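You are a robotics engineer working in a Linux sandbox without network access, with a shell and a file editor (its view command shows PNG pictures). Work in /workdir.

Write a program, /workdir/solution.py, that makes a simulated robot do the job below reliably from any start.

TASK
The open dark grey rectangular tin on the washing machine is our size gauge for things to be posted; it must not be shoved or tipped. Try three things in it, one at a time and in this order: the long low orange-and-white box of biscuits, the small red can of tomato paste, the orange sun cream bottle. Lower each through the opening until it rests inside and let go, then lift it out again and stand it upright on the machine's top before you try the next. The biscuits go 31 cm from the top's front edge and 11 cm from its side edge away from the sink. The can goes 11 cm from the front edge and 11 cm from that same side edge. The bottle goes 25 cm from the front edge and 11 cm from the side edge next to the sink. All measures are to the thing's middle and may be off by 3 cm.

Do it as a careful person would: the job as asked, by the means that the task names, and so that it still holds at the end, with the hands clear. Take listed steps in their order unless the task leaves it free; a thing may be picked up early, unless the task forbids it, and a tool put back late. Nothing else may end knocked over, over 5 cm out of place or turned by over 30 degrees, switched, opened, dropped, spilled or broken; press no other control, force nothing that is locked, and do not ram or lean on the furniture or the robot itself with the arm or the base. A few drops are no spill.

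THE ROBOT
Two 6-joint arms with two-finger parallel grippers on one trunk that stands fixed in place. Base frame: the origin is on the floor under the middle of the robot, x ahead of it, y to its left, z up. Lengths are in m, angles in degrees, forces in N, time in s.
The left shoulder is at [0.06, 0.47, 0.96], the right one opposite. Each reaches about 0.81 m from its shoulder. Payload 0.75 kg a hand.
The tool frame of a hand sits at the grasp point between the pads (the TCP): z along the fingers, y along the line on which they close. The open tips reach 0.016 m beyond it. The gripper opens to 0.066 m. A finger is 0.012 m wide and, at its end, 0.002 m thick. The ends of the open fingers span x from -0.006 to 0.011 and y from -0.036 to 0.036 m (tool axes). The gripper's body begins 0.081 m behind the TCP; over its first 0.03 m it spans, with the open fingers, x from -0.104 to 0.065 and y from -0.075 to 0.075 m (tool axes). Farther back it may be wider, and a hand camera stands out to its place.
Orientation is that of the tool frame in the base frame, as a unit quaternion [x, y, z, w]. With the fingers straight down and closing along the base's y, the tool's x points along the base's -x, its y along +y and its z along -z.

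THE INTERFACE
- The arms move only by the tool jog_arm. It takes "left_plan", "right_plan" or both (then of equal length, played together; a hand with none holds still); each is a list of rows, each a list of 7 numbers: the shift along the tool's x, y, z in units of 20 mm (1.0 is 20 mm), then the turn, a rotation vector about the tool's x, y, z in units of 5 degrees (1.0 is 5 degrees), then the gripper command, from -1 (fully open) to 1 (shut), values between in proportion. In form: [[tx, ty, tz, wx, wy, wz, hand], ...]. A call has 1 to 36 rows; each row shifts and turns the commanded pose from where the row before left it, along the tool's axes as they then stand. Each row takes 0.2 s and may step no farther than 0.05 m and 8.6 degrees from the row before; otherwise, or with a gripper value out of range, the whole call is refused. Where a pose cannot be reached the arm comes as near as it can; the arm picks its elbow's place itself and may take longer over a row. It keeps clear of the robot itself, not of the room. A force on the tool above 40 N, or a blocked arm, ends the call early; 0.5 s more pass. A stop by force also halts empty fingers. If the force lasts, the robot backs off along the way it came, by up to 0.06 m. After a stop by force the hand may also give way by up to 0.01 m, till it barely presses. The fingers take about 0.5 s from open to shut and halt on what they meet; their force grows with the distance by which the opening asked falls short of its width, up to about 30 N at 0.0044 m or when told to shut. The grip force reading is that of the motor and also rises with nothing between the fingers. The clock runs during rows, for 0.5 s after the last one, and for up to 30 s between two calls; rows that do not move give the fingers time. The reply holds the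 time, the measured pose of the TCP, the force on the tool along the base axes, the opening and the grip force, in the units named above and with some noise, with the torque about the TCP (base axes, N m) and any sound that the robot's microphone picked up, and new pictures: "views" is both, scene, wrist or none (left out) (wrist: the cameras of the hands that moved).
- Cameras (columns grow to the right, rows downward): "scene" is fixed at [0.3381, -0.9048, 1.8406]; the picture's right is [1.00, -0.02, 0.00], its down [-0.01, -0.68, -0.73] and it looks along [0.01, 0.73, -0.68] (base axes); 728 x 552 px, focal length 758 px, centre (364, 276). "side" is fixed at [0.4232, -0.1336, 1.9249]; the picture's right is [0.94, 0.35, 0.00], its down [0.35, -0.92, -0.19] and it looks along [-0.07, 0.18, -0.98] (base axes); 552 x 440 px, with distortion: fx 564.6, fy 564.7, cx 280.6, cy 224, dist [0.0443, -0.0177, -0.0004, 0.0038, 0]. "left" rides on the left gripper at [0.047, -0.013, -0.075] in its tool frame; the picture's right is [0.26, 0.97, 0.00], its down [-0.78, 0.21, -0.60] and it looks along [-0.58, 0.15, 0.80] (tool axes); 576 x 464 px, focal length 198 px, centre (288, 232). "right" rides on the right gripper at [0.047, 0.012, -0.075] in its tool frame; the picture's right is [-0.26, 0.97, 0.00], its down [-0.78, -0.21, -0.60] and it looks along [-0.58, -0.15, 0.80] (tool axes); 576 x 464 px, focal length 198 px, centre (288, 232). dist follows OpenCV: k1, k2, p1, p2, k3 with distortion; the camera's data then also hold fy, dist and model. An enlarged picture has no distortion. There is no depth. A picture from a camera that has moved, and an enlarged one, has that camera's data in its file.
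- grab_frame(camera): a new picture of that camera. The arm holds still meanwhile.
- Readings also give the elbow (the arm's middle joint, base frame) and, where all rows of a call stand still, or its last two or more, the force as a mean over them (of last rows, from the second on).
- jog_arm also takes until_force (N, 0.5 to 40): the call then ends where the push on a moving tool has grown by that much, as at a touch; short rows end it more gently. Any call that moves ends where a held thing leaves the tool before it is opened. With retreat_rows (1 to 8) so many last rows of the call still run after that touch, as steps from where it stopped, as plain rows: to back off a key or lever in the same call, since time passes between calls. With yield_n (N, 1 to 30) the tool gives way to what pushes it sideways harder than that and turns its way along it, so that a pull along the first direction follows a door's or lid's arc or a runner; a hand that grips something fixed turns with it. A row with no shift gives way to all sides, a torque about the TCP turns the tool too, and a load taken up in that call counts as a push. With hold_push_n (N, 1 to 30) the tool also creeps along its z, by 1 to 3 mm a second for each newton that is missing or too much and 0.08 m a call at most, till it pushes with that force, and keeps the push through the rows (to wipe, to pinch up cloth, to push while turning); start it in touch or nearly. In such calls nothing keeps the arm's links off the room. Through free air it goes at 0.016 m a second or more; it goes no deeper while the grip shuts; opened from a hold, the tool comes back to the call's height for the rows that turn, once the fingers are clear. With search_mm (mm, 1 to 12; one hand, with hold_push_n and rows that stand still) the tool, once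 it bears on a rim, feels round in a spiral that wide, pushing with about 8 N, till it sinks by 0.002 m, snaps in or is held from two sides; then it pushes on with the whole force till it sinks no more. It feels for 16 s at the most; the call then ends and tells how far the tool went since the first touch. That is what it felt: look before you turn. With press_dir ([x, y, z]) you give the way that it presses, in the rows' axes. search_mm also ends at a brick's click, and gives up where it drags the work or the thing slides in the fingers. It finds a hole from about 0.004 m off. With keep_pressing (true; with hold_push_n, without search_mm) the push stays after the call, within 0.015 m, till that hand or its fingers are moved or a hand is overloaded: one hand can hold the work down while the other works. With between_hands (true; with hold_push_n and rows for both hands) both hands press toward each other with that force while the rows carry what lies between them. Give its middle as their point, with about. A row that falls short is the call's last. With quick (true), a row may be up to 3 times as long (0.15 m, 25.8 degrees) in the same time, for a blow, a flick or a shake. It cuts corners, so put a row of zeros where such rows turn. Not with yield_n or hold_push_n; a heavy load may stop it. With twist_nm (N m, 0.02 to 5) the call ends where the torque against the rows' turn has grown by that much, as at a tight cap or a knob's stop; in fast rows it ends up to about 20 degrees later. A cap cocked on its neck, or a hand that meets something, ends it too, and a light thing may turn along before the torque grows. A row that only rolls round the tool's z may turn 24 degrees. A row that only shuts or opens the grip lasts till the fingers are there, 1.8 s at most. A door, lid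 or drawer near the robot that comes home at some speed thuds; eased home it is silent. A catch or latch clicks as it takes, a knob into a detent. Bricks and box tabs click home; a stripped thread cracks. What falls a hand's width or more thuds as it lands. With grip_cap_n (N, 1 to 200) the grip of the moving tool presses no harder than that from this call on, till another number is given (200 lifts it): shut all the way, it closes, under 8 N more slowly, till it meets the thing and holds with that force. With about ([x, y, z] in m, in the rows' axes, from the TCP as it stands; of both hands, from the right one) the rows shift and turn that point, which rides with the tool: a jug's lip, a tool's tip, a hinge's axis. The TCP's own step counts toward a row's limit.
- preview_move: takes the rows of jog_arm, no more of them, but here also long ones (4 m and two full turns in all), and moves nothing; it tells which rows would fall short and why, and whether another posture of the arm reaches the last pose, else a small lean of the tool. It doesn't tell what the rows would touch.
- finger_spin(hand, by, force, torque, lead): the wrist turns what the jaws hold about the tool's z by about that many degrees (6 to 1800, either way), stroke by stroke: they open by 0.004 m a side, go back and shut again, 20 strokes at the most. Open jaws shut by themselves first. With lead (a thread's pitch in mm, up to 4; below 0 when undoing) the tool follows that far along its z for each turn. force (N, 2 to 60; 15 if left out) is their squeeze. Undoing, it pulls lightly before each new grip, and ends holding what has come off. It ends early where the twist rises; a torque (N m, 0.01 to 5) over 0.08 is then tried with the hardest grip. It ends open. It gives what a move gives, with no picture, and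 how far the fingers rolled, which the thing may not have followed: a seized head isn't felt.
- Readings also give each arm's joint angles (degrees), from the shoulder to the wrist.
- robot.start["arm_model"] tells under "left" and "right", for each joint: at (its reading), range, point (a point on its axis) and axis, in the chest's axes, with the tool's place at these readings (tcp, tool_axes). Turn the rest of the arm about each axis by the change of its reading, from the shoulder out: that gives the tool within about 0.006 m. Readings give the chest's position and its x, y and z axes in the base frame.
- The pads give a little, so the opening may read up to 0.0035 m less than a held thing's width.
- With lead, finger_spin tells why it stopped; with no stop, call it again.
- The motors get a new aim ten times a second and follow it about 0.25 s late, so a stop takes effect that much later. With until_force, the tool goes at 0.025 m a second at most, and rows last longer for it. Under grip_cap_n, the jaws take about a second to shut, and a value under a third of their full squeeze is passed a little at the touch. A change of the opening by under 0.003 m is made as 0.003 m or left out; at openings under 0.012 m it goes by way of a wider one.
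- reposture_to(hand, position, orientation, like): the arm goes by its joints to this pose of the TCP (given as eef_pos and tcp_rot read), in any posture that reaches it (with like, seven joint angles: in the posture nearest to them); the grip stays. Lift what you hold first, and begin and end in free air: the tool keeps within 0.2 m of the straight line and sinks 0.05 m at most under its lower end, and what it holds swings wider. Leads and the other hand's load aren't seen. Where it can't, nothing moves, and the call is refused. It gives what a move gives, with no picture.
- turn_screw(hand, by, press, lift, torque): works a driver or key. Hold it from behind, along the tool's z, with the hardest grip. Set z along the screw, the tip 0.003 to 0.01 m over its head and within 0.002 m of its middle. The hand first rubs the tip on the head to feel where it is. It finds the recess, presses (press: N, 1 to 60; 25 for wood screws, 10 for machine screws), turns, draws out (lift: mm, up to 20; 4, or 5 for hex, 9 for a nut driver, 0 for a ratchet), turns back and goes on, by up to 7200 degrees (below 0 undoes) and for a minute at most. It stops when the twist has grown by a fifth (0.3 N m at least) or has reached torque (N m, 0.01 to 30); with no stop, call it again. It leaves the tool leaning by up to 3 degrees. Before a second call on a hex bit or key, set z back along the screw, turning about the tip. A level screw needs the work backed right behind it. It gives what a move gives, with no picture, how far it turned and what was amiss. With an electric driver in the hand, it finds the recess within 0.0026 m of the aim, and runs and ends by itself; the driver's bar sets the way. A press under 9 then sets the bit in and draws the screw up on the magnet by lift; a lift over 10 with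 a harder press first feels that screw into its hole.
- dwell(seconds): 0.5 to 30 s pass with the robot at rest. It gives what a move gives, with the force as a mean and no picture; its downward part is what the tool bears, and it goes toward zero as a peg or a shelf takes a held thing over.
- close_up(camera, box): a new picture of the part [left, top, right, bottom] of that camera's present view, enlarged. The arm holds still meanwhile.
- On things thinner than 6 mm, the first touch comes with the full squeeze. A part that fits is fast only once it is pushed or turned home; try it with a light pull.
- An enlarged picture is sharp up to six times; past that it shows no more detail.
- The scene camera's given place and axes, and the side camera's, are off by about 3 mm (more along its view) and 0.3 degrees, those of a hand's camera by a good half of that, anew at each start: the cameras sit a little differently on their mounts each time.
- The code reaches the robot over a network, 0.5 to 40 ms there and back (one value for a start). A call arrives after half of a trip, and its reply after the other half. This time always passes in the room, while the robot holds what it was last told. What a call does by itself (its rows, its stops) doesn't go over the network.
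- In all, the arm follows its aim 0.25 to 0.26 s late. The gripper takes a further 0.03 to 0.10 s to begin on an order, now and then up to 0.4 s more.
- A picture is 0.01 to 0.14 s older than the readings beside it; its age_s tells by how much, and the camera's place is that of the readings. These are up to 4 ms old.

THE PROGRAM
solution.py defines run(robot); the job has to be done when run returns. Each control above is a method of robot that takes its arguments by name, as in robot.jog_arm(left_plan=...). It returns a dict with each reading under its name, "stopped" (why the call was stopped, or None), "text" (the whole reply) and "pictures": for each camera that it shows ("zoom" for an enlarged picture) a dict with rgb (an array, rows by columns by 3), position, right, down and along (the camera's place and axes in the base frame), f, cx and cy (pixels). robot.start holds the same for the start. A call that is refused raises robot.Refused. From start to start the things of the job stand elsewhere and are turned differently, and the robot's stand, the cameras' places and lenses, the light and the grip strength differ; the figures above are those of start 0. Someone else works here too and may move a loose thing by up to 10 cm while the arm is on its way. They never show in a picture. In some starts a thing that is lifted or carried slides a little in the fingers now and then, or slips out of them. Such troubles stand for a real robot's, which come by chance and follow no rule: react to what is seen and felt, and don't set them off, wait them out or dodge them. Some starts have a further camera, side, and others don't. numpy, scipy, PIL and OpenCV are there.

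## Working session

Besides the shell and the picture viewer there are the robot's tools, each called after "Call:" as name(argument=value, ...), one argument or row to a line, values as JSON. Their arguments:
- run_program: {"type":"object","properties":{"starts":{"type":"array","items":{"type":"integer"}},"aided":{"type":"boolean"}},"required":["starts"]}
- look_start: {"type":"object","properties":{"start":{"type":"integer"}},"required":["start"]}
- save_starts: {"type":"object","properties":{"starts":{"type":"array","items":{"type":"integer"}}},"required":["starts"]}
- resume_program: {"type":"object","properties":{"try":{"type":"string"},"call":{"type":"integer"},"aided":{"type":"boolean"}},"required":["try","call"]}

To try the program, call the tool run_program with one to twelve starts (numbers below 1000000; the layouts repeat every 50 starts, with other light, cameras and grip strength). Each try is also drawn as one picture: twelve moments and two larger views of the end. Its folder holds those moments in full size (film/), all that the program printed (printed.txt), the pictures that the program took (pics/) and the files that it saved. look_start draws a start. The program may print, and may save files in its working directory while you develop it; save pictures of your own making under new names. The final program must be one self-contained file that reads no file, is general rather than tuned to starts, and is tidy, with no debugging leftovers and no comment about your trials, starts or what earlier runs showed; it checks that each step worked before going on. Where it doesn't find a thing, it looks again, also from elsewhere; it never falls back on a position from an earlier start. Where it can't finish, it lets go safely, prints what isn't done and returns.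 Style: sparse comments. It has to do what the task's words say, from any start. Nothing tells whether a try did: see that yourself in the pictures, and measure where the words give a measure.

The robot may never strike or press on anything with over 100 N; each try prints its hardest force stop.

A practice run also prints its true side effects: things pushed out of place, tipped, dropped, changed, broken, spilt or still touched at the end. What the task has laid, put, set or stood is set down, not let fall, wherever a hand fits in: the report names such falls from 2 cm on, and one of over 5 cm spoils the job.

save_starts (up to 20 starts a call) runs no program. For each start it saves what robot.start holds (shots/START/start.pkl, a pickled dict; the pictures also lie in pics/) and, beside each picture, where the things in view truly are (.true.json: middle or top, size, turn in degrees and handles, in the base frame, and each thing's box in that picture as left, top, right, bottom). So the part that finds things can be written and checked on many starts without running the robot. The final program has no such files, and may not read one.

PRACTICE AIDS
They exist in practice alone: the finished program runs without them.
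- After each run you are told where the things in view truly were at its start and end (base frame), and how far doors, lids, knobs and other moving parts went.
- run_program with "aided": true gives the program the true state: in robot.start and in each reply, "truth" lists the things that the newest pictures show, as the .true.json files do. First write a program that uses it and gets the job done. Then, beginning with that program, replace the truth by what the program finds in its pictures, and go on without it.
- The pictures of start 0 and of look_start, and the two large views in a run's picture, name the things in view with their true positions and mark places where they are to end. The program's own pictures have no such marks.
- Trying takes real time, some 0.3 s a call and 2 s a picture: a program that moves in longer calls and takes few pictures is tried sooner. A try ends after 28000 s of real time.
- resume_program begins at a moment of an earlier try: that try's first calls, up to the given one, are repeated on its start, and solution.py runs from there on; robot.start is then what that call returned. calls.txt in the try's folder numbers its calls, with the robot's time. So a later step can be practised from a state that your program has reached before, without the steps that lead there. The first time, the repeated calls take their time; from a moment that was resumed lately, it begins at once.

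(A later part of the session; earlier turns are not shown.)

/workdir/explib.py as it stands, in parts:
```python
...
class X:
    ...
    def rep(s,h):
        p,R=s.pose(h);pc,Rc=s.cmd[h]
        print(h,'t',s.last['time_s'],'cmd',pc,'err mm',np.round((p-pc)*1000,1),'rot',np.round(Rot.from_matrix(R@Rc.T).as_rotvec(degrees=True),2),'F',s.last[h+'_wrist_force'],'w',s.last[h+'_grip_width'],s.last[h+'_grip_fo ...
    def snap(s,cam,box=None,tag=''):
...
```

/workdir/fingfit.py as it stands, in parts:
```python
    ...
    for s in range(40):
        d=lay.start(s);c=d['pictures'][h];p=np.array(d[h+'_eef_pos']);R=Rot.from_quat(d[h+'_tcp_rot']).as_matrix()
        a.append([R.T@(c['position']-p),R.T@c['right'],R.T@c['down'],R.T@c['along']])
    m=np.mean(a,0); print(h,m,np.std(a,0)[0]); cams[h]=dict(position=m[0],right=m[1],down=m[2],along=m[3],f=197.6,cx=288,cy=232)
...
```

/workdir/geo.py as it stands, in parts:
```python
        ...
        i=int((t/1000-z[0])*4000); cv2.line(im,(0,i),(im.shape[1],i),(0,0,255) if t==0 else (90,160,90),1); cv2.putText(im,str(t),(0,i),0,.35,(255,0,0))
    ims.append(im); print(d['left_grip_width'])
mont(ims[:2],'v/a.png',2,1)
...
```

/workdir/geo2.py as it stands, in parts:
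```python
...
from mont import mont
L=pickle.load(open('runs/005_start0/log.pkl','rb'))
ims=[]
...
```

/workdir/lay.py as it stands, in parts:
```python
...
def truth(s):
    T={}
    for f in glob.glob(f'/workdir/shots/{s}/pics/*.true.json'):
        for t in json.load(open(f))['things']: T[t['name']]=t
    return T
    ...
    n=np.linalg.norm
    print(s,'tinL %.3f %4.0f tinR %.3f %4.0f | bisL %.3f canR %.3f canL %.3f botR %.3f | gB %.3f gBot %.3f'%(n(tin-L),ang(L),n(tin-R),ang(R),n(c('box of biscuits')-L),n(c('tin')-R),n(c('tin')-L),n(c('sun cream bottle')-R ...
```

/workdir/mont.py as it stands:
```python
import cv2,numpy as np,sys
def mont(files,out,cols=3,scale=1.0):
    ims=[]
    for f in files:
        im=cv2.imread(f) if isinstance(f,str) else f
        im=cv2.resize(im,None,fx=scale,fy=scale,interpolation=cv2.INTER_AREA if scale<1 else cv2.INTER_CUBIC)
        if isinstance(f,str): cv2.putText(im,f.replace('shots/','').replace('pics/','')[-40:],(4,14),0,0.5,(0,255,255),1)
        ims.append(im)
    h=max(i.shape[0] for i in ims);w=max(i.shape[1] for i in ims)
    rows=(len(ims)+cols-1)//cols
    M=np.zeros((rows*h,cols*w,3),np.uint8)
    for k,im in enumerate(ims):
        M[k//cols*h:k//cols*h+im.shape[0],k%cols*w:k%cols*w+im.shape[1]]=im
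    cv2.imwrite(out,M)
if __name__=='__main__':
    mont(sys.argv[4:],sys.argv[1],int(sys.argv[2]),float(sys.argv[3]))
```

View /workdir/v/a.png

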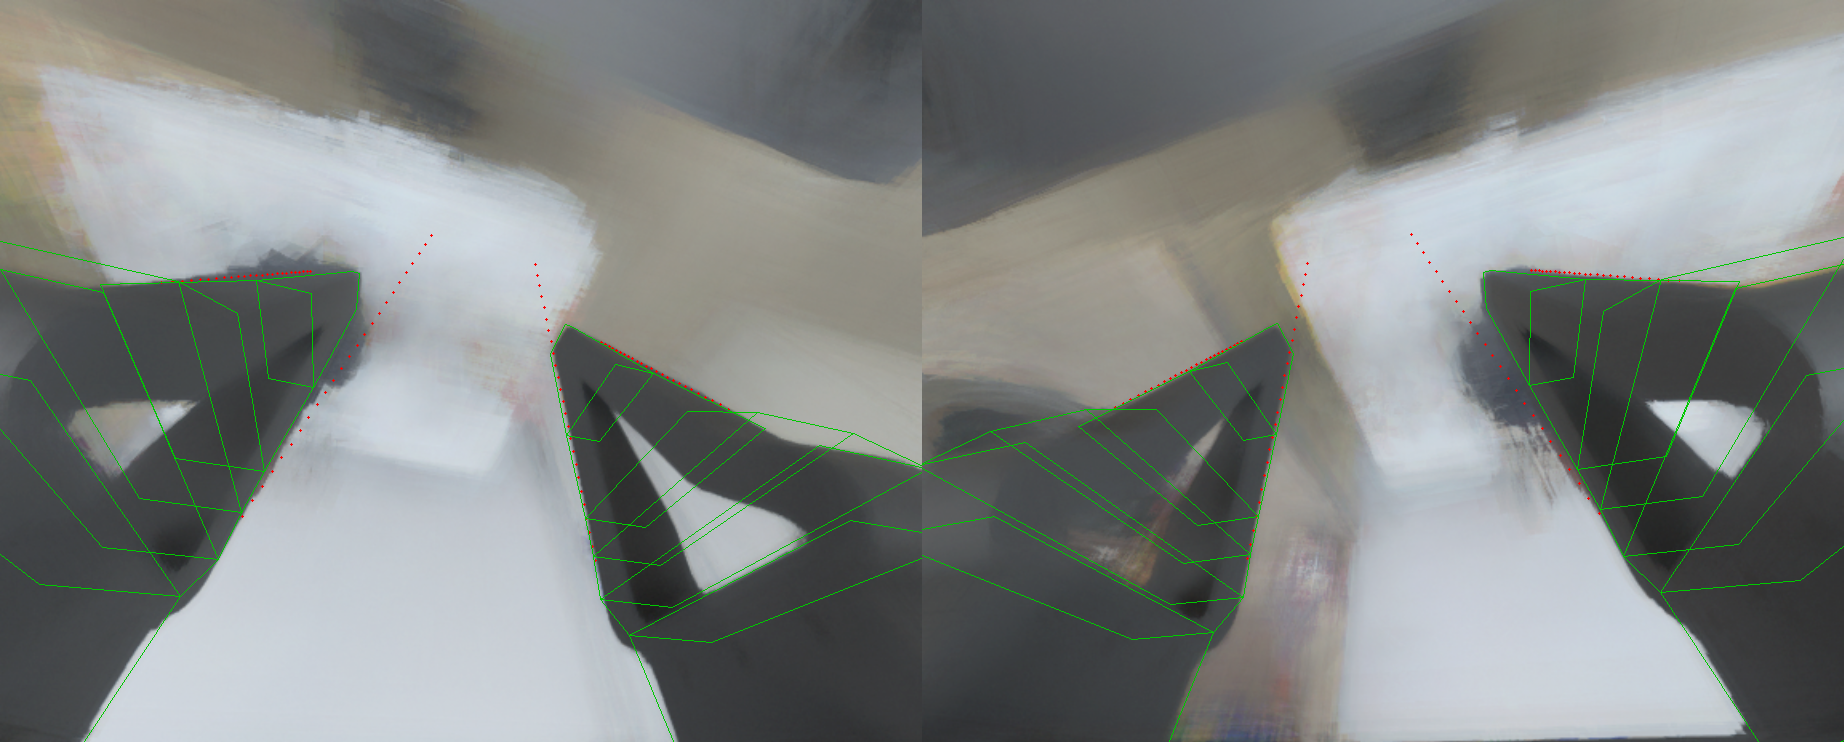

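```bash
cd /workdir; cat > src/a_head.py <<'E'
"""Try the biscuits, the can and the bottle in the gauge tin, then stand each at its place on the washing machine."""
import itertools

import cv2
import numpy as np
from scipy.spatial.transform import Rotation

TOP_Z, TOP_DEPTH, TOP_WIDTH = 0.82, 0.487, 0.58
TIN_HALF, TIN_HEIGHT, TIN_WALL, TIN_FLOOR = np.array([0.085, 0.06]), 0.1, 0.003, 0.004
HALF = {  # half sizes; every thing's frame is at its middle
    "tin": np.r_[TIN_HALF, TIN_HEIGHT / 2],
    "biscuits": np.array([0.07, 0.025, 0.0375]),
    "can": np.array([0.027, 0.027, 0.035]),
    "bottle": np.array([0.023, 0.023, 0.075]),
    "cocoa": np.array([0.04, 0.02, 0.0575]),
}
ROUND = ("can", "bottle")
HANDS = ("left", "right")
OPEN = 0.066
UP = np.array([0.0, 0.0, 1.0])
DEG = np.pi / 180


# ---------------------------------------------------------------- geometry

def turn(vector):
    return Rotation.from_rotvec(vector).as_matrix()


def turn_vector(matrix):
    return Rotation.from_matrix(matrix).as_rotvec()


def frame(position=(0, 0, 0), axes=np.eye(3)):
    position, axes = np.asarray(position, float), np.asarray(axes, float)
    out = np.zeros(np.broadcast_shapes(position.shape[:-1], axes.shape[:-2]) + (4, 4))
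    out[..., :3, :3], out[..., :3, 3], out[..., 3, 3] = axes, position, 1
    return out


def inverse(pose):
    axes = np.swapaxes(pose[..., :3, :3], -1, -2)
    return frame(-(axes @ pose[..., :3, 3:])[..., 0], axes)


def apply(pose, points):
    return points @ np.swapaxes(pose[..., :3, :3], -1, -2) + pose[..., None, :3, 3]


def nudge(pose, change):
    return frame(pose[:3, 3] + change[:3], turn(change[3:]) @ pose[:3, :3])


def gap(goal, pose):
    """The shift and the turn, in base axes, that take pose to goal."""
    return np.r_[goal[:3, 3] - pose[:3, 3], turn_vector(goal[:3, :3] @ pose[:3, :3].T)]


def unit(vectors):
    return vectors / np.maximum(np.linalg.norm(vectors, axis=-1, keepdims=True), 1e-12)


def ramp(value, low, high):
    return np.clip((value - low) / (high - low), 0, 1)


def grid(*axes):
    return np.stack(np.meshgrid(*axes, indexing="ij"), -1).reshape(-1, len(axes))


def rectangle(half_x, half_y, z, radius=0.0):
    angles = np.linspace(0, np.pi / 2, 4) if radius else np.zeros(1)
    return [(sx * (half_x - radius) + radius * np.cos(a + k * np.pi / 2),
             sy * (half_y - radius) + radius * np.sin(a + k * np.pi / 2), z)
            for k, (sx, sy) in enumerate(((1, 1), (-1, 1), (-1, -1), (1, -1))) for a in angles]


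def circle(radius, z):
    return [(radius * np.cos(a), radius * np.sin(a), z) for a in np.arange(20) * np.pi / 10]


E
cat > src/b_shapes.py <<'E'
# ---------------------------------------------------------------- shapes

PLAIN, LIGHT, DARK, BROWN, ORANGE, RED = range(6)


class Solid:
    """A convex solid made of stacked rings, with points spread along its edges."""

    def __init__(self, rings, paint, step=0.004, graze=0.0):
        rings = np.array(rings, float)
        levels, n = rings.shape[:2]

        def side(level, j):
            return 0 if level < 0 else 1 if level == levels - 1 else 2 + level * n + j % n

        faces = [rings[0], rings[-1]] + [rings[[i, i, i + 1, i + 1], [j, (j + 1) % n, (j + 1) % n, j]]
                                         for i in range(levels - 1) for j in range(n)]
        centres = np.array([face.mean(0) for face in faces])
        normals = unit(np.array([np.cross(face, np.roll(face, -1, 0)).sum(0) for face in faces]))
        self.normals = normals * np.sign(((centres - rings.mean((0, 1))) * normals).sum(1))[:, None]
        self.offsets = (self.normals * centres).sum(1)
        self.paint = np.array([paint(*face) if callable(paint) else paint for face in zip(centres, self.normals)])
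        self.corners, self.graze = rings.reshape(-1, 3), graze
        edges = [(rings[i, j], rings[i, (j + 1) % n], side(i - 1, j), side(i, j))
                 for i in range(levels) for j in range(n)]
        edges += [(rings[i, j], rings[i + 1, j], side(i, j - 1), side(i, j))
                  for i in range(levels - 1) for j in range(n)]
        rows = []
        for start, end, a, b in edges:
            length = np.linalg.norm(end - start)
            count = max(1, round(length / step))
            rows += [np.r_[start + (end - start) * (k + 0.5) / count, unit(end - start), length / count, a, b]
                     for k in range(count)]
        rows = np.array(rows)
        self.points, self.tangents, self.lengths = rows[:, :3], rows[:, 3:6], rows[:, 6]
        self.sides, self.centres = rows[:, 7:].astype(int), centres

    def outline(self, eye):
        """Edge points that show from eye, each with the face whose paint marks the edge."""
        rays = unit(eye - self.points)
        facing = np.einsum("ijk,ik->ij", self.normals[self.sides], rays) > self.graze
        rank = np.where(facing, self.paint[self.sides], -1)
        shown = np.flatnonzero(rank[:, 0] != rank[:, 1])
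        return shown, self.sides[shown, rank[shown].argmax(1)]

    def hides(self, eye, points, margin):
        room = self.offsets + margin - self.normals @ eye
        speed = (points - eye) @ self.normals.T
        reach = room / np.where(np.abs(speed) < 1e-12, 1e-12, speed)
        enter = np.where(speed < 0, reach, -np.inf).max(1)
        leave = np.where(speed >= 0, reach, np.inf).min(1)
        return (enter < leave) & (enter < 1) & (leave > 0)


def block(low, high):
    return np.array(list(itertools.product(*zip(low, high))), float)


def cuboid(half, paint, shift=(0, 0, 0)):
    return Solid(np.array([rectangle(half[0], half[1], z) for z in (-half[2], half[2])]) + shift, paint)


SOLIDS = {
    "top": [Solid([rectangle(TOP_DEPTH / 2 - inset, TOP_WIDTH / 2 - inset, z, 0.013 - inset)
                   for inset, z in ((0.003, -0.022), (0, -0.016), (0, -0.008), (0.0025, -0.0025), (0.008, 0))],
                  LIGHT, step=0.012)],
    "tin": [Solid([rectangle(*(TIN_HALF - inset), z, 0.008 - inset)
                   for inset, z in ((0.001, -0.05), (0, -0.048), (0, 0.049), (0.001, 0.05))], DARK, graze=0.2)],
    "biscuits": [cuboid(HALF["biscuits"] - 0.0002, lambda centre, normal: PLAIN if abs(normal[1]) > 0.5 else ORANGE)],
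    "can": [Solid([circle(0.027, z) for z in (-0.035, -0.032, -0.027, 0.018, 0.032, 0.035)],
                  lambda centre, normal: RED if 0.02 < abs(centre[2]) < 0.032 else PLAIN)],
    "bottle": [Solid([circle(*ring) for ring in ((0.021, -0.075), (0.023, -0.072), (0.023, 0.036), (0.0205, 0.044),
                                                 (0.0152, 0.0505))], ORANGE),
               Solid([circle(0.015, z) for z in (0.0505, 0.075)], PLAIN)],
    "cocoa": [cuboid(HALF["cocoa"], lambda centre, normal: PLAIN if abs(normal[1]) > 0.5 else BROWN)],
}
TIN_WALLS = [cuboid(np.where(along, TIN_WALL / 2, HALF["tin"]), DARK, along * sign * (HALF["tin"] - TIN_WALL / 2))
             for along in np.eye(3)[:2] for sign in (1, -1)]

# A finger's sections: z, least and greatest x, and how far its two faces lie beyond half the opening.
FINGER = np.array([(16, -3.5, 8.5, 0, 2), (-11, -14, 13, 3.5, 14.5), (-32, -22, 18, 6.5, 24.5),
                   (-40, -25, 26, 7.5, 26.5), (-48, -28, 28, 8, 27.5), (-56, -22, 24, 8, 27.5),
                   (-72, -20, 20, 8, 27.5)]) / 1000
HAND_BLOCKS = np.array([((-20, -76, -97), (20, 76, -72)), ((-36, -35, -97), (33, 35, -86)),
                        ((-36, -30, -200), (24, 30, -97)), ((-113, -27, -137), (-36, 27, -94))]) / 1000
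HAND_CAMERA = {"left": np.array([(20, -24, -92), (66, -2, -69)]) / 1000,
               "right": np.array([(20, 2, -92), (66, 24, -69)]) / 1000}


def finger_rings(width, side):
    return np.array([[(x, side * (width / 2 + y), z) for x, y in ((x0, y0), (x1, y0), (x1, y1), (x0, y1))]
                     for z, x0, x1, y0, y1 in FINGER])


def finger_parts(width):
    return [rings[k:k + 2].reshape(-1, 3) for rings in (finger_rings(width, 1), finger_rings(width, -1))
            for k in range(len(FINGER) - 1)]


E
cat > src/c_vision.py <<'E'
# ---------------------------------------------------------------- pictures

# For each paint: the colour channel, its sign, and ramps for the step across an edge and for the level inside.
CUES = np.array([(0, 0, -2, -1, -2, -1), (0, 1, 0.03, 0.25, -0.9, -0.5), (0, -1, 0.1, 0.6, 0.5, 1.0),
                 (0, -1, 0.1, 0.6, 0.3, 0.7), (1, 1, 0.05, 0.16, 0.14, 0.24), (2, 1, 0.08, 0.25, 0.15, 0.3)])


def channels(rgb):
    total = rgb.sum(-1) + 0.06
    return np.stack([np.log(total / 3), (rgb[..., 0] - rgb[..., 2]) / total, (rgb[..., 0] - rgb[..., 1]) / total], -1)


def edge_cue(paint, inside, outside):
    """How well the colours on the two sides of a point suit an edge of that paint, from 0 to 1."""
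    channel, sign, *limits = np.moveaxis(CUES[paint], -1, 0)
    pick = np.broadcast_to(channel.astype(int)[..., None], inside.shape[:-1] + (1,))
    level, beyond = (sign * np.take_along_axis(side, pick, -1)[..., 0] for side in (inside, outside))
    return ramp(level - beyond, *limits[:2]) * ramp(level, *limits[2:])


class View:
    """A white-balanced picture with its camera's data."""

    def __init__(self, camera, picture):
        self.camera, self.f = camera, float(picture["f"])
        self.centre = np.array([picture["cx"], picture["cy"]]) - 0.5
        axes = np.column_stack([picture[key] for key in ("right", "down", "along")])
        self.given = frame(picture["position"], Rotation.from_matrix(axes).as_matrix())
        rgb = np.asarray(picture["rgb"], np.float32)
        if picture.get("dist") is not None:
            lens = np.array([[self.f, 0, self.centre[0]], [0, picture.get("fy", self.f), self.centre[1]], [0, 0, 1]])
            square = lens.copy()
            square[1, 1] = self.f
            rgb = cv2.undistort(rgb, lens, np.asarray(picture["dist"], float), None, square)
        pixels = rgb[::4, ::4].reshape(-1, 3)
        darkest = pixels.min(1)
        low, high = np.percentile(darkest, (85, 97))
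        white = np.maximum(pixels[(darkest >= low) & (darkest <= high)].mean(0), 1)
        self.rgb = cv2.GaussianBlur(rgb / white, (0, 0), 0.7)
        self.size = np.array(rgb.shape[1::-1])
        self.free = np.ones(rgb.shape[:2], np.uint8)

    def project(self, local):
        return self.centre + self.f * local[..., :2] / np.maximum(local[..., 2:], 1e-3)

    def sample(self, image, uv, mode=cv2.INTER_LINEAR):
        uv = np.clip(uv, -9, 9999).astype(np.float32)
        return cv2.remap(image, uv[..., 0], uv[..., 1], mode)

    def cover(self, parts):
        for part in parts:
            if part[:, 2].min() > 0.005:
                hull = cv2.convexHull(np.clip(self.project(part), -9999, 9999).astype(np.int32))
                cv2.fillConvexPoly(self.free, hull, 0)

    def edges_across(self, uv, normals, paint, reach, free):
        """For each point, the few best edges along its normal: offsets in pixels and strengths."""
        span = int(np.ceil(reach.max())) + 4
        steps = np.arange(-span, span + 1.0)
        line = uv[:, None] + steps[:, None] * normals[:, None]
        aside = 1.2 * normals[:, None, ::-1] * (1, -1)
        colours = sum(self.sample(self.rgb, line + k * aside) for k in (-1, 0, 1)) / 3
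        seen = self.sample(free, line, cv2.INTER_NEAREST) > 0
        slope = np.linalg.norm(colours[:, 4:-2] - colours[:, 2:-4], axis=-1)
        before, peak, after = slope[:, :-2], slope[:, 1:-1], slope[:, 2:]
        inside, outside = (colours[:, :-8] + colours[:, 1:-7]) / 2, (colours[:, 8:] + colours[:, 7:-1]) / 2
        strength = edge_cue(paint[:, None], channels(inside), channels(outside)) * ramp(peak, 0.008, 0.04)
        plain = paint == PLAIN
        strength[plain] *= 0.7 * ramp(peak[plain], 0.015, 0.1)
        strength *= (peak > before) & (peak >= after) & seen[:, :-8] & seen[:, 4:-4] & seen[:, 8:]
        strength *= np.abs(steps[4:-4]) <= reach[:, None]
        strength *= np.sqrt(peak / np.maximum(cv2.dilate(peak * (strength > 0.2), np.ones((1, 9))), peak + 1e-6))
        offsets = steps[4:-4] + 0.5 * (after - before) / np.maximum(2 * peak - before - after, 1e-6)
        best = np.argsort(-strength, 1)[:, :4]
        return np.take_along_axis(offsets, best, 1), np.take_along_axis(strength, best, 1)


def outline_in(view, solid, local):
    """A solid's marked edges in a picture: points in camera axes, pixels, outward normals, paint, lengths."""
    index, face = solid.outline(inverse(local)[:3, 3])
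    points = apply(local, solid.points[index])
    tangents = solid.tangents[index] @ local[:3, :3].T
    plane = np.cross(points, tangents)
    plane *= -np.sign((plane * apply(local, solid.centres[face])).sum(1))[:, None]
    uv = view.project(points)
    lengths = np.linalg.norm(view.project(points + tangents * solid.lengths[index, None]) - uv, axis=1)
    return points, uv, unit(plane[:, :2]), solid.paint[face], lengths


E
cat > src/d_world.py <<'E'
# ---------------------------------------------------------------- the world as far as it is known

BLOCKS = ("top", "tin", "cocoa", "biscuits", "can", "bottle", "scene", "side", "left", "right", "left eye", "right eye")
PART = {name: slice(6 * k, 6 * k + 6) for k, name in enumerate(BLOCKS)}


def spread(*sizes):
    """Standard deviations given in mm and degrees."""
    return np.array(sizes, float) * np.repeat([0.001, DEG], 3)


class World:
    """Poses of things, hands and cameras with their joint uncertainty, refined by fitting edges to pictures."""

    def __init__(self):
        self.base, self.holder = {}, {}
        self.x, self.cov = np.zeros(6 * len(BLOCKS)), np.eye(6 * len(BLOCKS)) * 1e-8
        self.width = {}

    def put(self, name, pose, doubt, holder=None):
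        part = PART[name]
        self.base[name], self.holder[name] = pose, holder
        self.x[part] = self.cov[part, :] = self.cov[:, part] = 0
        self.cov[part, part] = np.diag(doubt ** 2)

    def loosen(self, name, doubt):
        self.cov[PART[name], PART[name]] += np.diag(doubt ** 2)

    def pose(self, name):
        own = nudge(self.base[name], self.x[PART[name]])
        return self.pose(self.holder[name]) @ own if self.holder[name] else own

    def twists(self, name):
        """How a body's shift (of the base origin) and turn follow from the state."""
        holder = self.holder[name]
        out = self.twists(holder) if holder else np.zeros((6, len(self.x)))
        axes = self.pose(holder)[:3, :3] if holder else np.eye(3)
        lever = np.cross(self.pose(name)[:3, 3], axes.T).T
        out[:, PART[name]] = np.block([[axes, lever], [np.zeros((3, 3)), axes]])
        return out

    def things(self):
        return [name for name in SOLIDS if name in self.base]

    def eye(self, view):
        return view.camera + " eye" if view.camera in HANDS else view.camera

    def hidden(self, camera, points, owner=None, solid=None):
        out = np.zeros(len(points), bool)
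        for name in self.things():
            if name == "top" or name == owner == "tin":
                continue
            back = inverse(self.pose(name))
            eye, local = (back @ camera)[:3, 3], apply(back, points)
            for other in TIN_WALLS if name == "tin" else SOLIDS[name]:
                if other is not solid:
                    out |= other.hides(eye, local, -0.001 if name == owner else 0.0015)
        return out

    def measure(self, view, least):
        """Edge points of all known things in a view, with candidates for where the picture has them."""
        eye = self.eye(view)
        camera, rows = self.pose(eye), []
        bodies = [(name, solid) for name in self.things() for solid in SOLIDS[name]]
        if view.camera in HANDS:
            bodies += [(view.camera, Solid(finger_rings(self.width[view.camera], side)[:3], DARK)) for side in (1, -1)]
        for name, solid in bodies:
            local = inverse(camera) @ self.pose(name)
            points, uv, normals, paint, lengths = outline_in(view, solid, local)
            free = np.ones_like(view.free) if name in HANDS else view.free
            keep = (points[:, 2] > 0.02) & ((uv > 4) & (uv < view.size - 5)).all(1)
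            if name in HANDS:
                keep &= apply(inverse(local), points)[:, 2] > FINGER[2, 0] + 0.002
            if keep.any():
                keep &= view.sample(free, uv[None], cv2.INTER_NEAREST)[0] > 0
                keep &= ~self.hidden(camera, apply(camera, points), name, solid)
            if not keep.any():
                continue
            points, uv, normals, paint, lengths = (a[keep] for a in (points, uv, normals, paint, lengths))
            depth = points[:, 2]
            slope = np.c_[normals, -(normals * points[:, :2]).sum(1) / depth] * (view.f / depth)[:, None]
            slope = slope @ camera[:3, :3].T
            jacobian = np.c_[slope, np.cross(apply(camera, points), slope)] @ (self.twists(name) - self.twists(eye))
            doubt = np.sqrt(((jacobian @ self.cov) * jacobian).sum(1))
            scale = np.linalg.norm(slope, axis=1)
            noise = np.hypot(0.5, scale * (0.0012 if name == "top" else 0.0005))
            reach = np.clip(3 * least * doubt + 3 * noise + 2, 4, 60)
            offsets, strength = view.edges_across(uv, normals, paint, reach, free)
            share = np.minimum(lengths / (view.f / depth * (0.15 if name == "top" else 0.04)), 1)
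            rows.append(dict(name=np.repeat(name, len(uv)), jacobian=jacobian, doubt=doubt, noise=noise, share=share,
                             offsets=offsets, strength=strength, paint=paint, uv=uv, normals=normals,
                             camera=np.repeat(view.camera, len(uv))))
        return rows

    def fit(self, views):
        """Refines the state. Returns, for each thing, how much of its outline showed and what part of that matched."""
        prior, stiffness = self.x.copy(), np.linalg.inv(self.cov)
        for widths in ((1, 0.7, 0.5, 0.35), (0.35, 0.25, 0.18, 0.12, 0.08), (0.08, 0.04, 0, 0)):
            rows = [row for view in views for row in self.measure(view, widths[0])]
            if not rows:
                return {}
            m = {key: np.concatenate([row[key] for row in rows]) for key in rows[0]}
            step = np.zeros_like(prior)
            for width in np.repeat(widths, 3):
                sigma = np.hypot(width * m["doubt"], 1.5 * m["noise"])
                misses = m["offsets"] - (m["jacobian"] @ step)[:, None]
                like = m["strength"] * np.exp(-0.5 * (misses / sigma[:, None]) ** 2)
                like /= like.sum(1, keepdims=True) + 0.15
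                weight = m["share"] / (m["noise"] ** 2 + (0.3 * width * m["doubt"]) ** 2)
                info = stiffness + (m["jacobian"].T * weight * like.sum(1)) @ m["jacobian"]
                pull = m["jacobian"].T @ (weight * (like * m["offsets"]).sum(1)) - stiffness @ (self.x - prior)
                step = np.linalg.solve(info, pull)
            self.x += step
        self.cov = np.linalg.inv(info)
        self.last = dict(m, like=like, step=step)
        shown = m["share"] * np.where(m["paint"] == PLAIN, 0.3, 1)
        matched = shown * np.minimum(like.sum(1) / 0.8, 1)
        return {str(name): (shown[m["name"] == name].sum(), matched[m["name"] == name].sum() / shown[m["name"] == name].sum())
                for name in np.unique(m["name"])}


E
cat > dev.py <<'E'
import pickle,glob,time,numpy as np,cv2,lay
from mont import mont
src=''.join(open(f).read() for f in sorted(glob.glob('/workdir/src/*.py')))
exec(compile(src,'/workdir/all_src.py','exec'),globals()); open('/workdir/all_src.py','w').write(src)
np.set_printoptions(precision=4, suppress=True, linewidth=200)
NAMES={'box of biscuits':'biscuits','tin':'can','sun cream bottle':'bottle','biscuit tin':'tin','box of cocoa':'cocoa'}
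def true_poses(T):
    out={}
    for n,t in T.items():
        if n in NAMES: out[NAMES[n]]=frame(t['centre'],turn(UP*t['yaw']*DEG))
        if n=='washer top': out['top']=frame(np.round((np.array(t['top'])-[.504,.074,.82])/.05)*.05+[.5085,.075,.82])
    return out
def read(d,h): return frame(d[h+'_eef_pos'],Rotation.from_quat(d[h+'_tcp_rot']).as_matrix())
def draw(w,view,scale=1):
    im=np.clip(view.rgb[...,::-1]*210,0,255).astype(np.uint8); im[view.free==0]//=2; im[view.free==0,0]+=30
    im=cv2.resize(im,None,fx=scale,fy=scale)
    m=w.last
    for i in np.flatnonzero(m['camera']==view.camera):
        u=m['uv'][i]+m['normals'][i]*(m['jacobian'][i]@m['step']); l=m['like'][i].sum()
        cv2.circle(im,tuple(np.round(((u+.5)*scale-.5)*8).astype(int)),8,(0,255,0) if l>.5 else (0,0,255),-1,cv2.LINE_AA,3)
    return im
E
cat > t1.py <<'E'
from dev import *
import sys
def wrist_fit(d,h,pic,TP):
    w=World()
    for n,T in TP.items(): w.put(n,T,spread(.4,.4,.1,.02,.02,.3 if n!='top' else .02))
    v=View(h,pic); R=read(d,h); w.width[h]=d[h+'_grip_width']
    w.put(h,R,spread(6,6,6,3,3,3)); w.put(h+' eye',inverse(R)@v.given,spread(1.5,1.5,1.5,.2,.2,.2),h)
    v.cover([apply(inverse(v.given)@R,p) for p in finger_parts(w.width[h])]); v.free=cv2.erode(v.free,np.ones((11,11)))
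    s=w.fit([v]); return w,v,s
if __name__=='__main__':
  ims=[]
  TP=true_poses(lay.truth(0))
  for f,h in (('runs/005_start0/log.pkl','left'),('runs/004_start0/log.pkl','right')):
    for d in pickle.load(open(f,'rb')):
        if d['tag']=='w' and d['cam']==h:
            t=time.time();w,v,s=wrist_fit(d,h,d['pictures'][h],TP)
            u=np.repeat([1000,1/DEG],3); R=read(d,h)[:3,:3]
            print(h,np.round(d[h+'_joint angles']),'err',np.round(w.x[PART[h]]*u,1),'tool',np.round(R.T@w.x[PART[h]][3:]/DEG,1),'eye',np.round(w.x[PART[h+' eye']]*u,1)[:3],{k[:3]:round(float(b[1]),1) for k,b in s.items()})
            ims.append(draw(w,v))
  print(time.time()-t)
  mont(ims[::2],'v/a.png',4,.85)
E
python3 t1.py
```

```text
left [ 54.  22.   0.  50.  -0. 107.   4.] err [ 3.2 -2.   0.8  2.3 -2.2  2.6] tool [-3.1  0.3 -2.6] eye [-0.9 -1.9  1.1] {'bis': 0.9, 'bot': 0.3, 'can': 0.2, 'coc': 0.9, 'lef': 1.0, 'tin': 0.9, 'top': 0.9}
left [54. 22.  0. 70. -0. 90.  4.] err [ 2.7 -1.2  0.2  2.5 -2.4  1.7] tool [-3.4  0.4 -1.8] eye [-0.9 -1.9  0.8] {'bis': 0.9, 'bot': 0.8, 'can': 0.4, 'coc': 0.1, 'lef': 0.7, 'tin': 1.0, 'top': 0.9}
left [55. 23.  0. 69. -0. 88. 55.] err [ 1.2 -0.9 -0.5  2.2 -2.6  1.7] tool [-2.2 -2.6 -1.7] eye [-0.2 -2.1  0.9] {'bis': 0.9, 'bot': 0.5, 'coc': 1.0, 'lef': 0.8, 'tin': 1.0, 'top': 0.9}
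left [ 52.  27.   0.  62.  -0.  90. -37.] err [ 2.6 -1.7 -0.1  2.6 -2.3  1.9] tool [-2.4  2.6 -1.9] eye [-1.1 -1.5  0.9] {'bis': 0.9, 'bot': 0.7, 'can': 0.4, 'coc': 0.9, 'lef': 0.7, 'tin': 1.0, 'top': 0.9}
left [ 47.  17.   0.  79.  14.  71. -45.] err [ 1.  -2.3 -3.6  3.  -1.4  1.6] tool [-1.9  3.  -1.1] eye [-1.1 -1.7  1.4] {'bot': 0.8, 'can': 0.4, 'coc': 1.0, 'lef': 0.9, 'tin': 1.0, 'top': 1.0}
left [53.  9.  0. 93. -3. 50.  4.] err [ 0.2 -2.7 -1.1  1.7 -1.2  0.9] tool [-2.2  0.5  0.2] eye [-0.9 -2.   1.1] {'bis': 0.9, 'bot': 0.9, 'can': 0.3, 'coc': 0.9, 'lef': 0.9, 'tin': 1.0, 'top': 0.9}
left [ 32.   8.   0.  91.   0.  81. -58.] err [ 3.9  1.3 -0.2  2.9 -1.5  1.3] tool [-1.6  2.9 -1.3] eye [-1.3 -1.4  0.9] {'bis': 0.9, 'bot': 0.9, 'can': 0.4, 'lef': 0.7, 'tin': 1.0, 'top': 1.0}
left [ 32.   8.   0.  92.  -8.  67. -56.] err [ 2.7 -1.4  1.5  2.3 -1.6  1.2] tool [-1.6  2.5 -0.5] eye [-1.1 -1.4  0.9] {'bis': 1.0, 'bot': 0.9, 'can': 0.4, 'coc': 0.9, 'lef': 0.9, 'tin': 1.0, 'top': 1.0}
left [28. 16.  0. 79.  0. 84. 28.] err [ 2.1  0.  -1.1  3.1 -1.6  1.5] tool [-3.1 -1.6 -1.4] eye [-0.3 -2.2  1.1] {'bis': 1.0, 'lef': 1.0, 'tin': 1.0, 'top': 1.0}
left [ 28.  17.   0.  79.   0.  84. 108.] err [ 1.1 -0.3 -0.3  2.7 -1.4  1.5] tool [ 0.9 -2.9 -1.5] eye [ 0.8 -1.1  1. ] {'bis': 1.0, 'lef': 0.9, 'top': 1.0}
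left [ 42.  50.   0.  22.   0. 108.   2.] err [ 0.3 -1.8 -0.6  2.7 -1.9  2.8] tool [-3.3  0.2 -2.8] eye [-0.6 -2.1  1.1] {'bis': 1.0, 'bot': 0.7, 'coc': 0.9, 'lef': 1.0, 'tin': 1.0, 'top': 1.0}
left [ 44.  52.   0.  16.   0. 108.   2.] err [-0.7 -1.3 -2.   2.5 -1.7  3. ] tool [-3.2  0.3 -2.7] eye [-0.8 -2.2  1. ] {'bis': 1.0, 'bot': 0.8, 'coc': 0.9, 'lef': 1.0, 'tin': 1.0, 'top': 1.0}
right [48. -0.  0. 83.  0. 98.  3.] err [ 8.5  0.9 -3.7 -4.9 -4.5  2.5] tool [ 6.6  0.2 -2.5] eye [-1.1 -0.6  1. ] {'bis': 0.8, 'bot': 0.5, 'can': 0.3, 'coc': 0.8, 'rig': 0.9, 'tin': 0.9, 'top': 0.9}
right [46. 10.  0. 78.  0. 92.  1.] err [ 7.1  1.  -4.1 -5.  -4.5  3.1] tool [ 6.7  0.4 -3.1] eye [-1.3 -0.   1.2] {'bis': 0.8, 'bot': 0.4, 'can': 0.3, 'coc': 0.8, 'rig': 0.9, 'tin': 0.8, 'top': 1.0}
right [37. 28.  0. 56.  0. 97.  2.] err [ 3.6  2.7 -1.2 -6.  -3.7  2.7] tool [ 7.   0.4 -2.7] eye [-1.  -0.3  1. ] {'bot': 0.8, 'can': 0.2, 'coc': 0.7, 'rig': 0.9, 'tin': 1.0, 'top': 0.8}
right [34. 37.  0. 53.  0. 90. -1.] err [ 2.9  2.  -2.3 -6.  -3.6  3.2] tool [ 7.   0.5 -3.1] eye [-0.9 -0.1  1.1] {'bot': 0.4, 'can': 0.2, 'coc': 0.6, 'rig': 1.0, 'tin': 0.9, 'top': 0.9}
right [ 34.  42.   0.  31.   0. 107.  -1.] err [ 1.6  4.  -3.2 -5.6 -3.5  1.3] tool [ 6.6  0.3 -1.3] eye [-1.  -0.3  1.3] {'bot': 0.5, 'can': 0.2, 'coc': 0.5, 'rig': 0.9, 'tin': 0.9, 'top': 0.9}
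right [62. 32.  0. 50. -1. 75.  3.] err [ 3.3  4.3 -5.  -4.1 -5.6  2.3] tool [ 5.4  0.7 -4.9] eye [-1.1  0.2  1.3] {'bis': 1.0, 'coc': 0.8, 'rig': 0.9, 'tin': 0.9, 'top': 1.0}
right [62. 40.  0. 44. -1. 72.  3.] err [ 2.6  3.5 -4.9 -4.  -5.6  2.5] tool [ 5.2  0.6 -5.1] eye [-1.3  0.3  1.4] {'bis': 1.0, 'coc': 0.8, 'rig': 0.9, 'tin': 1.0, 'top': 0.9}
right [62. 31.  0. 69. -2. 43.  4.] err [-2.6  6.3 -5.7 -4.2 -6.1  4. ] tool [ 3.4  0.6 -7.7] eye [-1.1  0.   1.2] {'bis': 0.9, 'coc': 0.9, 'rig': 1.0, 'tin': 1.0, 'top': 0.8}
0.0832362174987793
```

View /workdir/v/a.png

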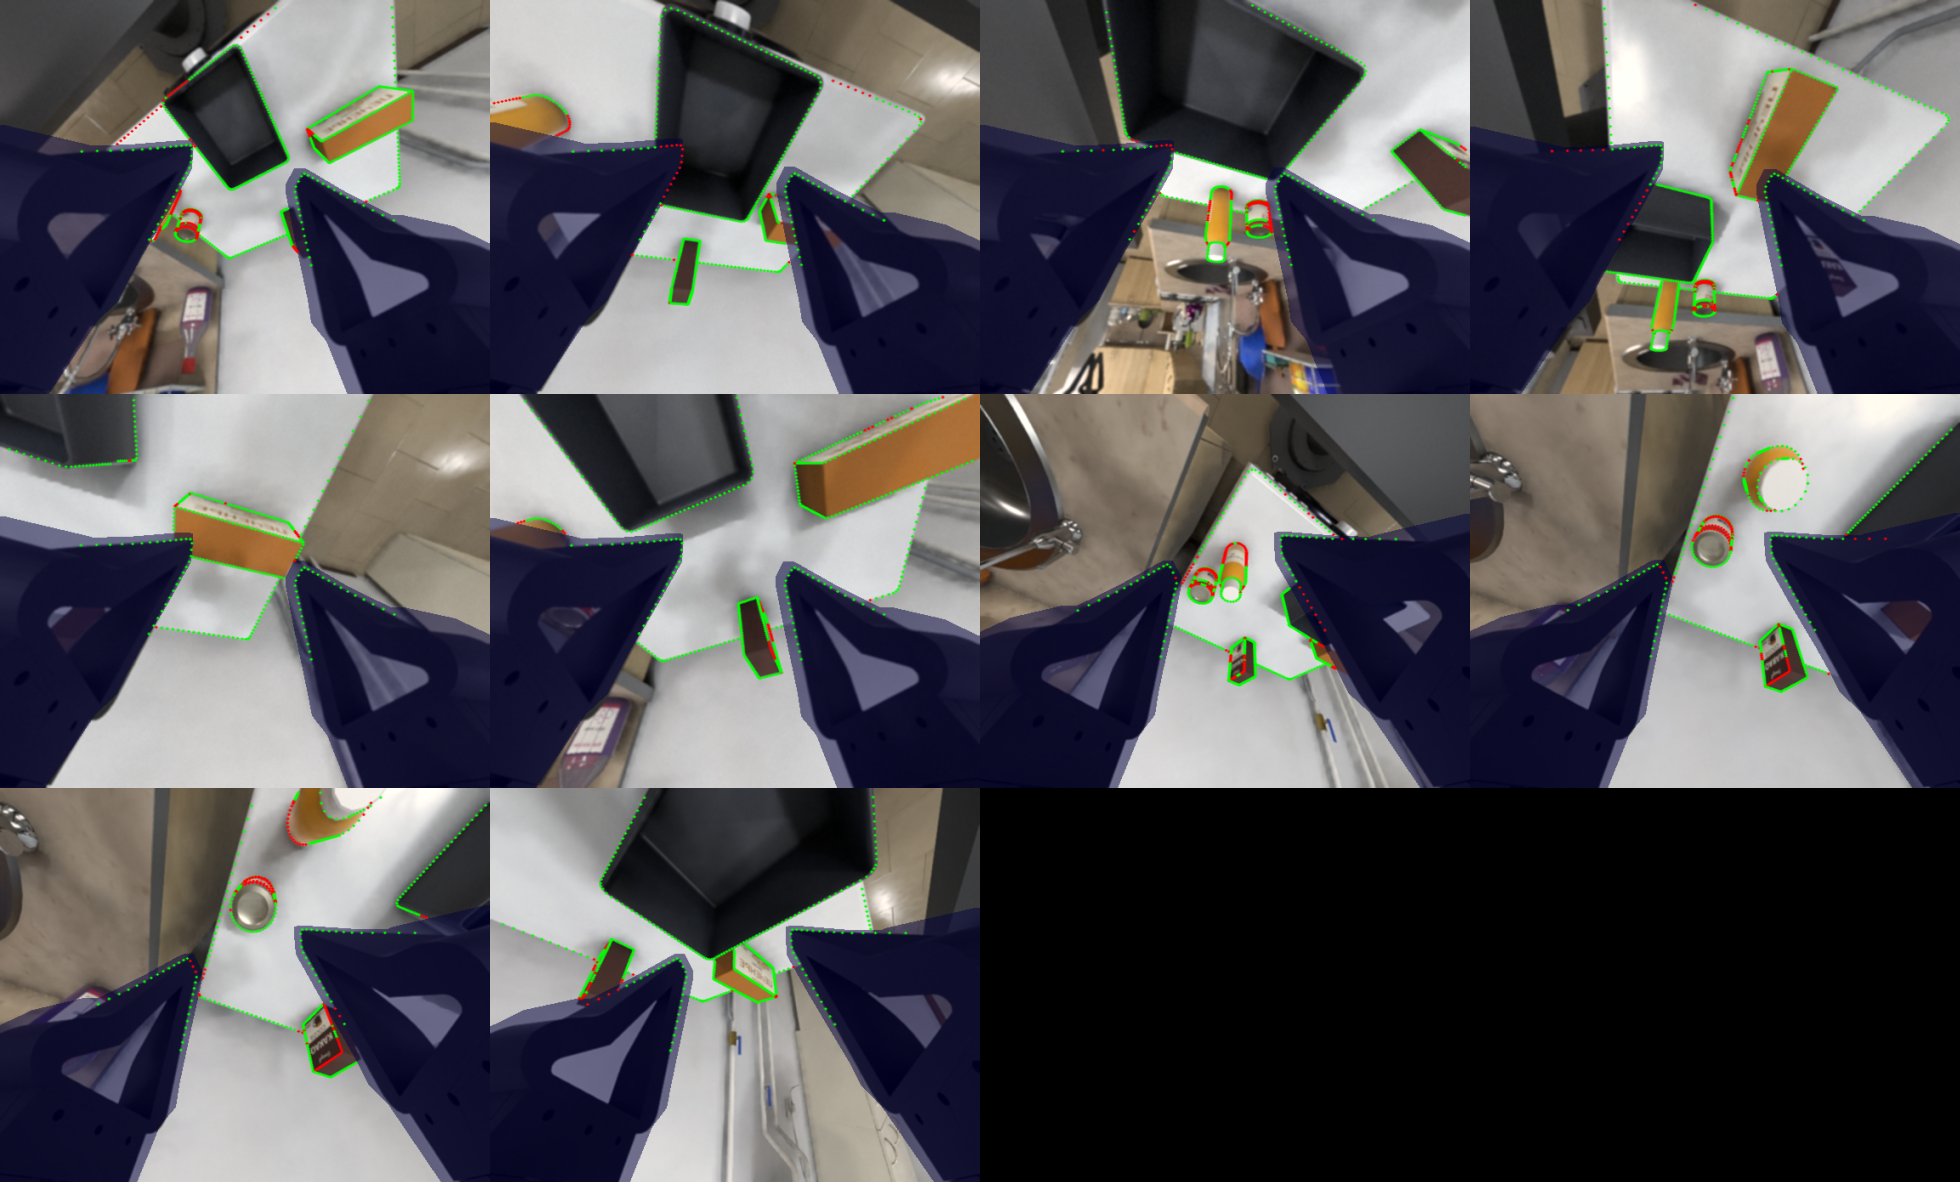

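```bash
cd /workdir; cat > t2.py <<'E'
from t1 import *
def fk(m,q):
    T=frame([0,0,.96]);S=[]
    for at,pt,ax,a in zip(m['at'],m['point'],m['axis'],q):
        if not any(ax): continue
        ax=unit(np.array(ax));pt=np.array(pt)
        S.append((T[:3,:3]@ax,apply(T,pt[None])[0]))
        R=turn(ax*(a-at)*DEG); T=T@frame(pt-R@pt,R)
    return T@frame(m['tcp'],np.array(m['tool_axes']).T),S
if __name__=='__main__':
  TP=true_poses(lay.truth(0));st=lay.start(0)
  for f,h in (('runs/005_start0/log.pkl','left'),('runs/004_start0/log.pkl','right')):
    A=[];B=[]
    for d in pickle.load(open(f,'rb')):
        if d['tag']=='w' and d['cam']==h:
            w,v,s=wrist_fit(d,h,d['pictures'][h],TP)
            T,S=fk(st['arm_model'][h],d[h+'_joint angles'])
            J=np.array([np.r_[np.cross(a,T[:3,3]-p),a] for a,p in S]).T
            u=np.repeat([1000,1/DEG],3)
            A.append(J*u[:,None]*DEG);B.append(w.x[PART[h]]*u)
    print('fk vs read',gap(T,read(d,h))*u)
    A=np.array(A);B=np.array(B);W=np.array([1,1,1,4,4,4])
    for nm,AA in (('joints',A),('joints+shift',np.concatenate([A,np.tile(np.eye(6)[:,:3],(len(A),1,1))],2))):
        x=np.linalg.lstsq((AA*W[:,None]).reshape(-1,AA.shape[2]),(B*W).ravel())[0]
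        print(h,nm,np.round(x,2));print(np.round(B-AA@x,1) if nm=='joints' else (B-AA@x).std(0))
E
python3 t2.py
```

```text
fk vs read [ 221.9013 -343.513  -185.9893  -11.7195   -8.8563  -37.1373]
left joints [ 1.31  0.71 -0.99 -3.4   0.62  3.13]
[[ 1.6 -1.3  1.4  0.1  0.2 -0.2]
 [ 0.4 -0.3  0.7  0.2  0.2  0. ]
 [-0.9  0.2  0.1 -0.   0.  -0. ]
 [ 1.  -0.7  0.8  0.3  0.2  0.1]
 [ 0.7 -1.3 -0.4  0.4 -0.2  0.4]
 [ 0.2  1.1 -1.1  0.4  0.1  0.1]
 [ 0.4  0.4 -0.3 -0.2 -0.1  0. ]
 [-0.7 -0.3  0.1  0.1 -0.1 -0. ]
 [-0.7 -0.4 -0.8 -0.1 -0.3 -0. ]
 [-1.7 -0.7  0.  -0.5 -0.1 -0. ]
 [ 1.1 -0.6  1.3  0.1 -0.  -0.1]
 [ 0.5 -0.1  0.1  0.2  0.  -0.1]]
left joints+shift [ 1.07  0.52 -0.36 -3.39  0.24  2.89 -0.44 -2.37  1.89]
[0.6989 0.5749 0.629  0.2228 0.1661 0.125 ]
fk vs read [ 0.2893 -0.0395 -0.0047  0.0181 -0.0596 -0.0812]
right joints [ 2.3   1.49 -1.73 -6.61  0.79 -1.01]
[[-1.7  2.4 -3.4 -0.1  0.   0.1]
 [-1.3  1.6 -2.2 -0.  -0.1  0. ]
 [-1.6  2.8  2.8 -0.4 -0.2  0.2]
 [-0.8  1.7  2.6 -0.2 -0.3 -0.1]
 [-0.8  3.1  2.2 -0.  -0.4 -0.1]
 [ 2.5  0.2 -0.4 -0.3  0.3  0. ]
 [ 3.8 -0.8  0.4 -0.2  0.3  0. ]
 [ 3.3 -2.3 -1.1 -0.4 -0.  -0.1]]
right joints+shift [ 1.93 -0.16  0.54 -6.64  0.33 -1.35  2.42  8.4  -1.93]
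[0.5563 1.4987 1.2051 0.1254 0.3231 0.105 ]
```

```bash
cd /workdir; cat > src/b2_kin.py <<'E'
# ---------------------------------------------------------------- arm geometry

TOOL = np.array([[0.0, 0, 1], [0, 1, 0], [-1, 0, 0]])


class Linkage:
    """One arm. Its angles: bearing, rise of the upper arm, elbow bend, forearm roll, wrist bend, wrist roll."""

    def __init__(self, model, chest):
        points = np.array(model["point"], float)
        self.shoulder = points[1] + chest
        self.upper, self.fore, self.hand = (np.linalg.norm(a - b) for a, b in (
            (points[3], points[1]), (points[5], points[3]), (np.array(model["tcp"]), points[5])))

    def stretch(self, pose):
        return np.linalg.norm(pose[..., :3, 3] - self.hand * pose[..., :3, 2] - self.shoulder, axis=-1)

    def angles(self, pose):
        x, y, z = np.moveaxis(pose[..., :3, 3] - self.hand * pose[..., :3, 2] - self.shoulder, -1, 0)
        cosine = (x * x + y * y + z * z - self.upper ** 2 - self.fore ** 2) / (2 * self.upper * self.fore)
        bend = np.arccos(np.clip(cosine, -1, 1))
        bearing = np.arctan2(y, x)
        rise = np.arctan2(z, np.hypot(x, y)) + np.arctan2(self.fore * np.sin(bend), self.upper + self.fore * np.cos(bend))
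        forearm = Rotation.from_euler("ZY", np.stack([bearing, bend - rise], -1).reshape(-1, 2)).as_matrix()
        m = np.swapaxes(forearm, 1, 2).reshape(pose.shape[:-2] + (3, 3)) @ pose[..., :3, :3] @ TOOL.T
        return np.stack([bearing, rise, bend, np.arctan2(m[..., 1, 0], -m[..., 2, 0]),
                         np.arccos(np.clip(m[..., 0, 0], -1, 1)), np.arctan2(m[..., 0, 1], m[..., 0, 2])], -1)

    def chain(self, angles):
        """The tool's pose, and each joint's axis and place."""
        axes, place, joints = np.eye(3), self.shoulder, []
        for angle, axis, length in zip(angles, np.eye(3)[[2, 1, 1, 0, 1, 0]] * [[1], [-1], [1], [1], [1], [1]],
                                       (0, self.upper, 0, self.fore, 0, self.hand)):
            joints.append((axes @ axis, place))
            axes = axes @ turn(axis * angle)
            place = place + length * axes[:, 0]
        return frame(place, axes @ TOOL), np.array(joints)

    def pose(self, angles):
        return self.chain(angles)[0]


E
cat > exp3.py <<'E'
import pickle
def run(robot):
    log=[];st=robot.start;rng=np.random.default_rng(0)
    rd=lambda d,h:frame(d[h+'_eef_pos'],Rotation.from_quat(d[h+'_tcp_rot']).as_matrix())
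    def tool(p,yaw,pit=0): return frame(p,Rotation.from_euler('ZY',[yaw,-pit],degrees=True).as_matrix()@np.diag([-1.,1,-1]))
    L={h:Linkage(st['arm_model'][h],np.array([0,0,.96])) for h in HANDS}
    cmd={h:rd(st,h) for h in HANDS}
    def go(h,T,step=.03,tag=''):
        g=gap(T,cmd[h]);n=int(max(1,np.ceil(np.linalg.norm(g[:3])/step),np.ceil(np.linalg.norm(g[3:])/.1)));rows=[];c=cmd[h]
        for i in range(n):
            t=nudge(cmd[h],g*(i+1)/n);r=inverse(c)@t;rows.append([*map(float,r[:3,3]/.02),*map(float,turn_vector(r[:3,:3])/DEG/5),-1]);c=t
        r=robot.jog_arm(**{h+'_plan':rows});cmd[h]=T
        log.append((h,tag,L[h].angles(T),L[h].angles(rd(r,h)),r[h+'_wrist_force'],r['time_s'],T,rd(r,h),r[h+'_joint angles']))
        if r['stopped'] or 'short' in r['text']: print(r['text'])
    go('right',tool([.25,-.45,1.15],0))
    for h,sg in (('left',-1),('right',1)):
        for d,pit,z in ((.40,0,1.08),(.53,0,1.03),(.62,30,1.06)):
            p=L[h].shoulder+d*np.array([.7,sg*.714,0]);p[2]=z
            T=tool(p,sg*45.6,pit);go(h,T,tag='far');q=L[h].angles(T)
            for k in list(range(1,5))+list(range(3,-5,-1))+list(range(-3,3)):
                go(h,L[h].pose(q+k*np.array([.25,.6,.6,.5,.5,.5])*DEG*[1,1,-1,1,1,1]),tag='sweep')
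        go(h,tool([.25,-sg*.45,1.15],0))
    pickle.dump(log,open('log.pkl','wb'))
E
cat src/a_head.py src/b2_kin.py exp3.py > solution.py; python3 - <<'E'
from dev import *
st=lay.start(0)
for h in HANDS:
    L=Linkage(st['arm_model'][h],np.array([0,0,.96]));q=L.angles(read(st,h));print(q/DEG,st[h+'_joint angles'],gap(L.pose(q),read(st,h)))
E
```

```text
[-38.7199  78.0904  68.9987  -0.0182  99.6643 -38.6083] [38.8, 0.7, 0.0, 80.2, 0.0, 99.8, 38.6] [0. 0. 0. 0. 0. 0.]
[ 60.1581  62.8923  48.7446   0.1156 104.8729  60.0725] [60.1, 15.9, 0.0, 60.0, 0.2, 104.9, 60.0] [ 0.  0.  0.  0. -0. -0.]
```

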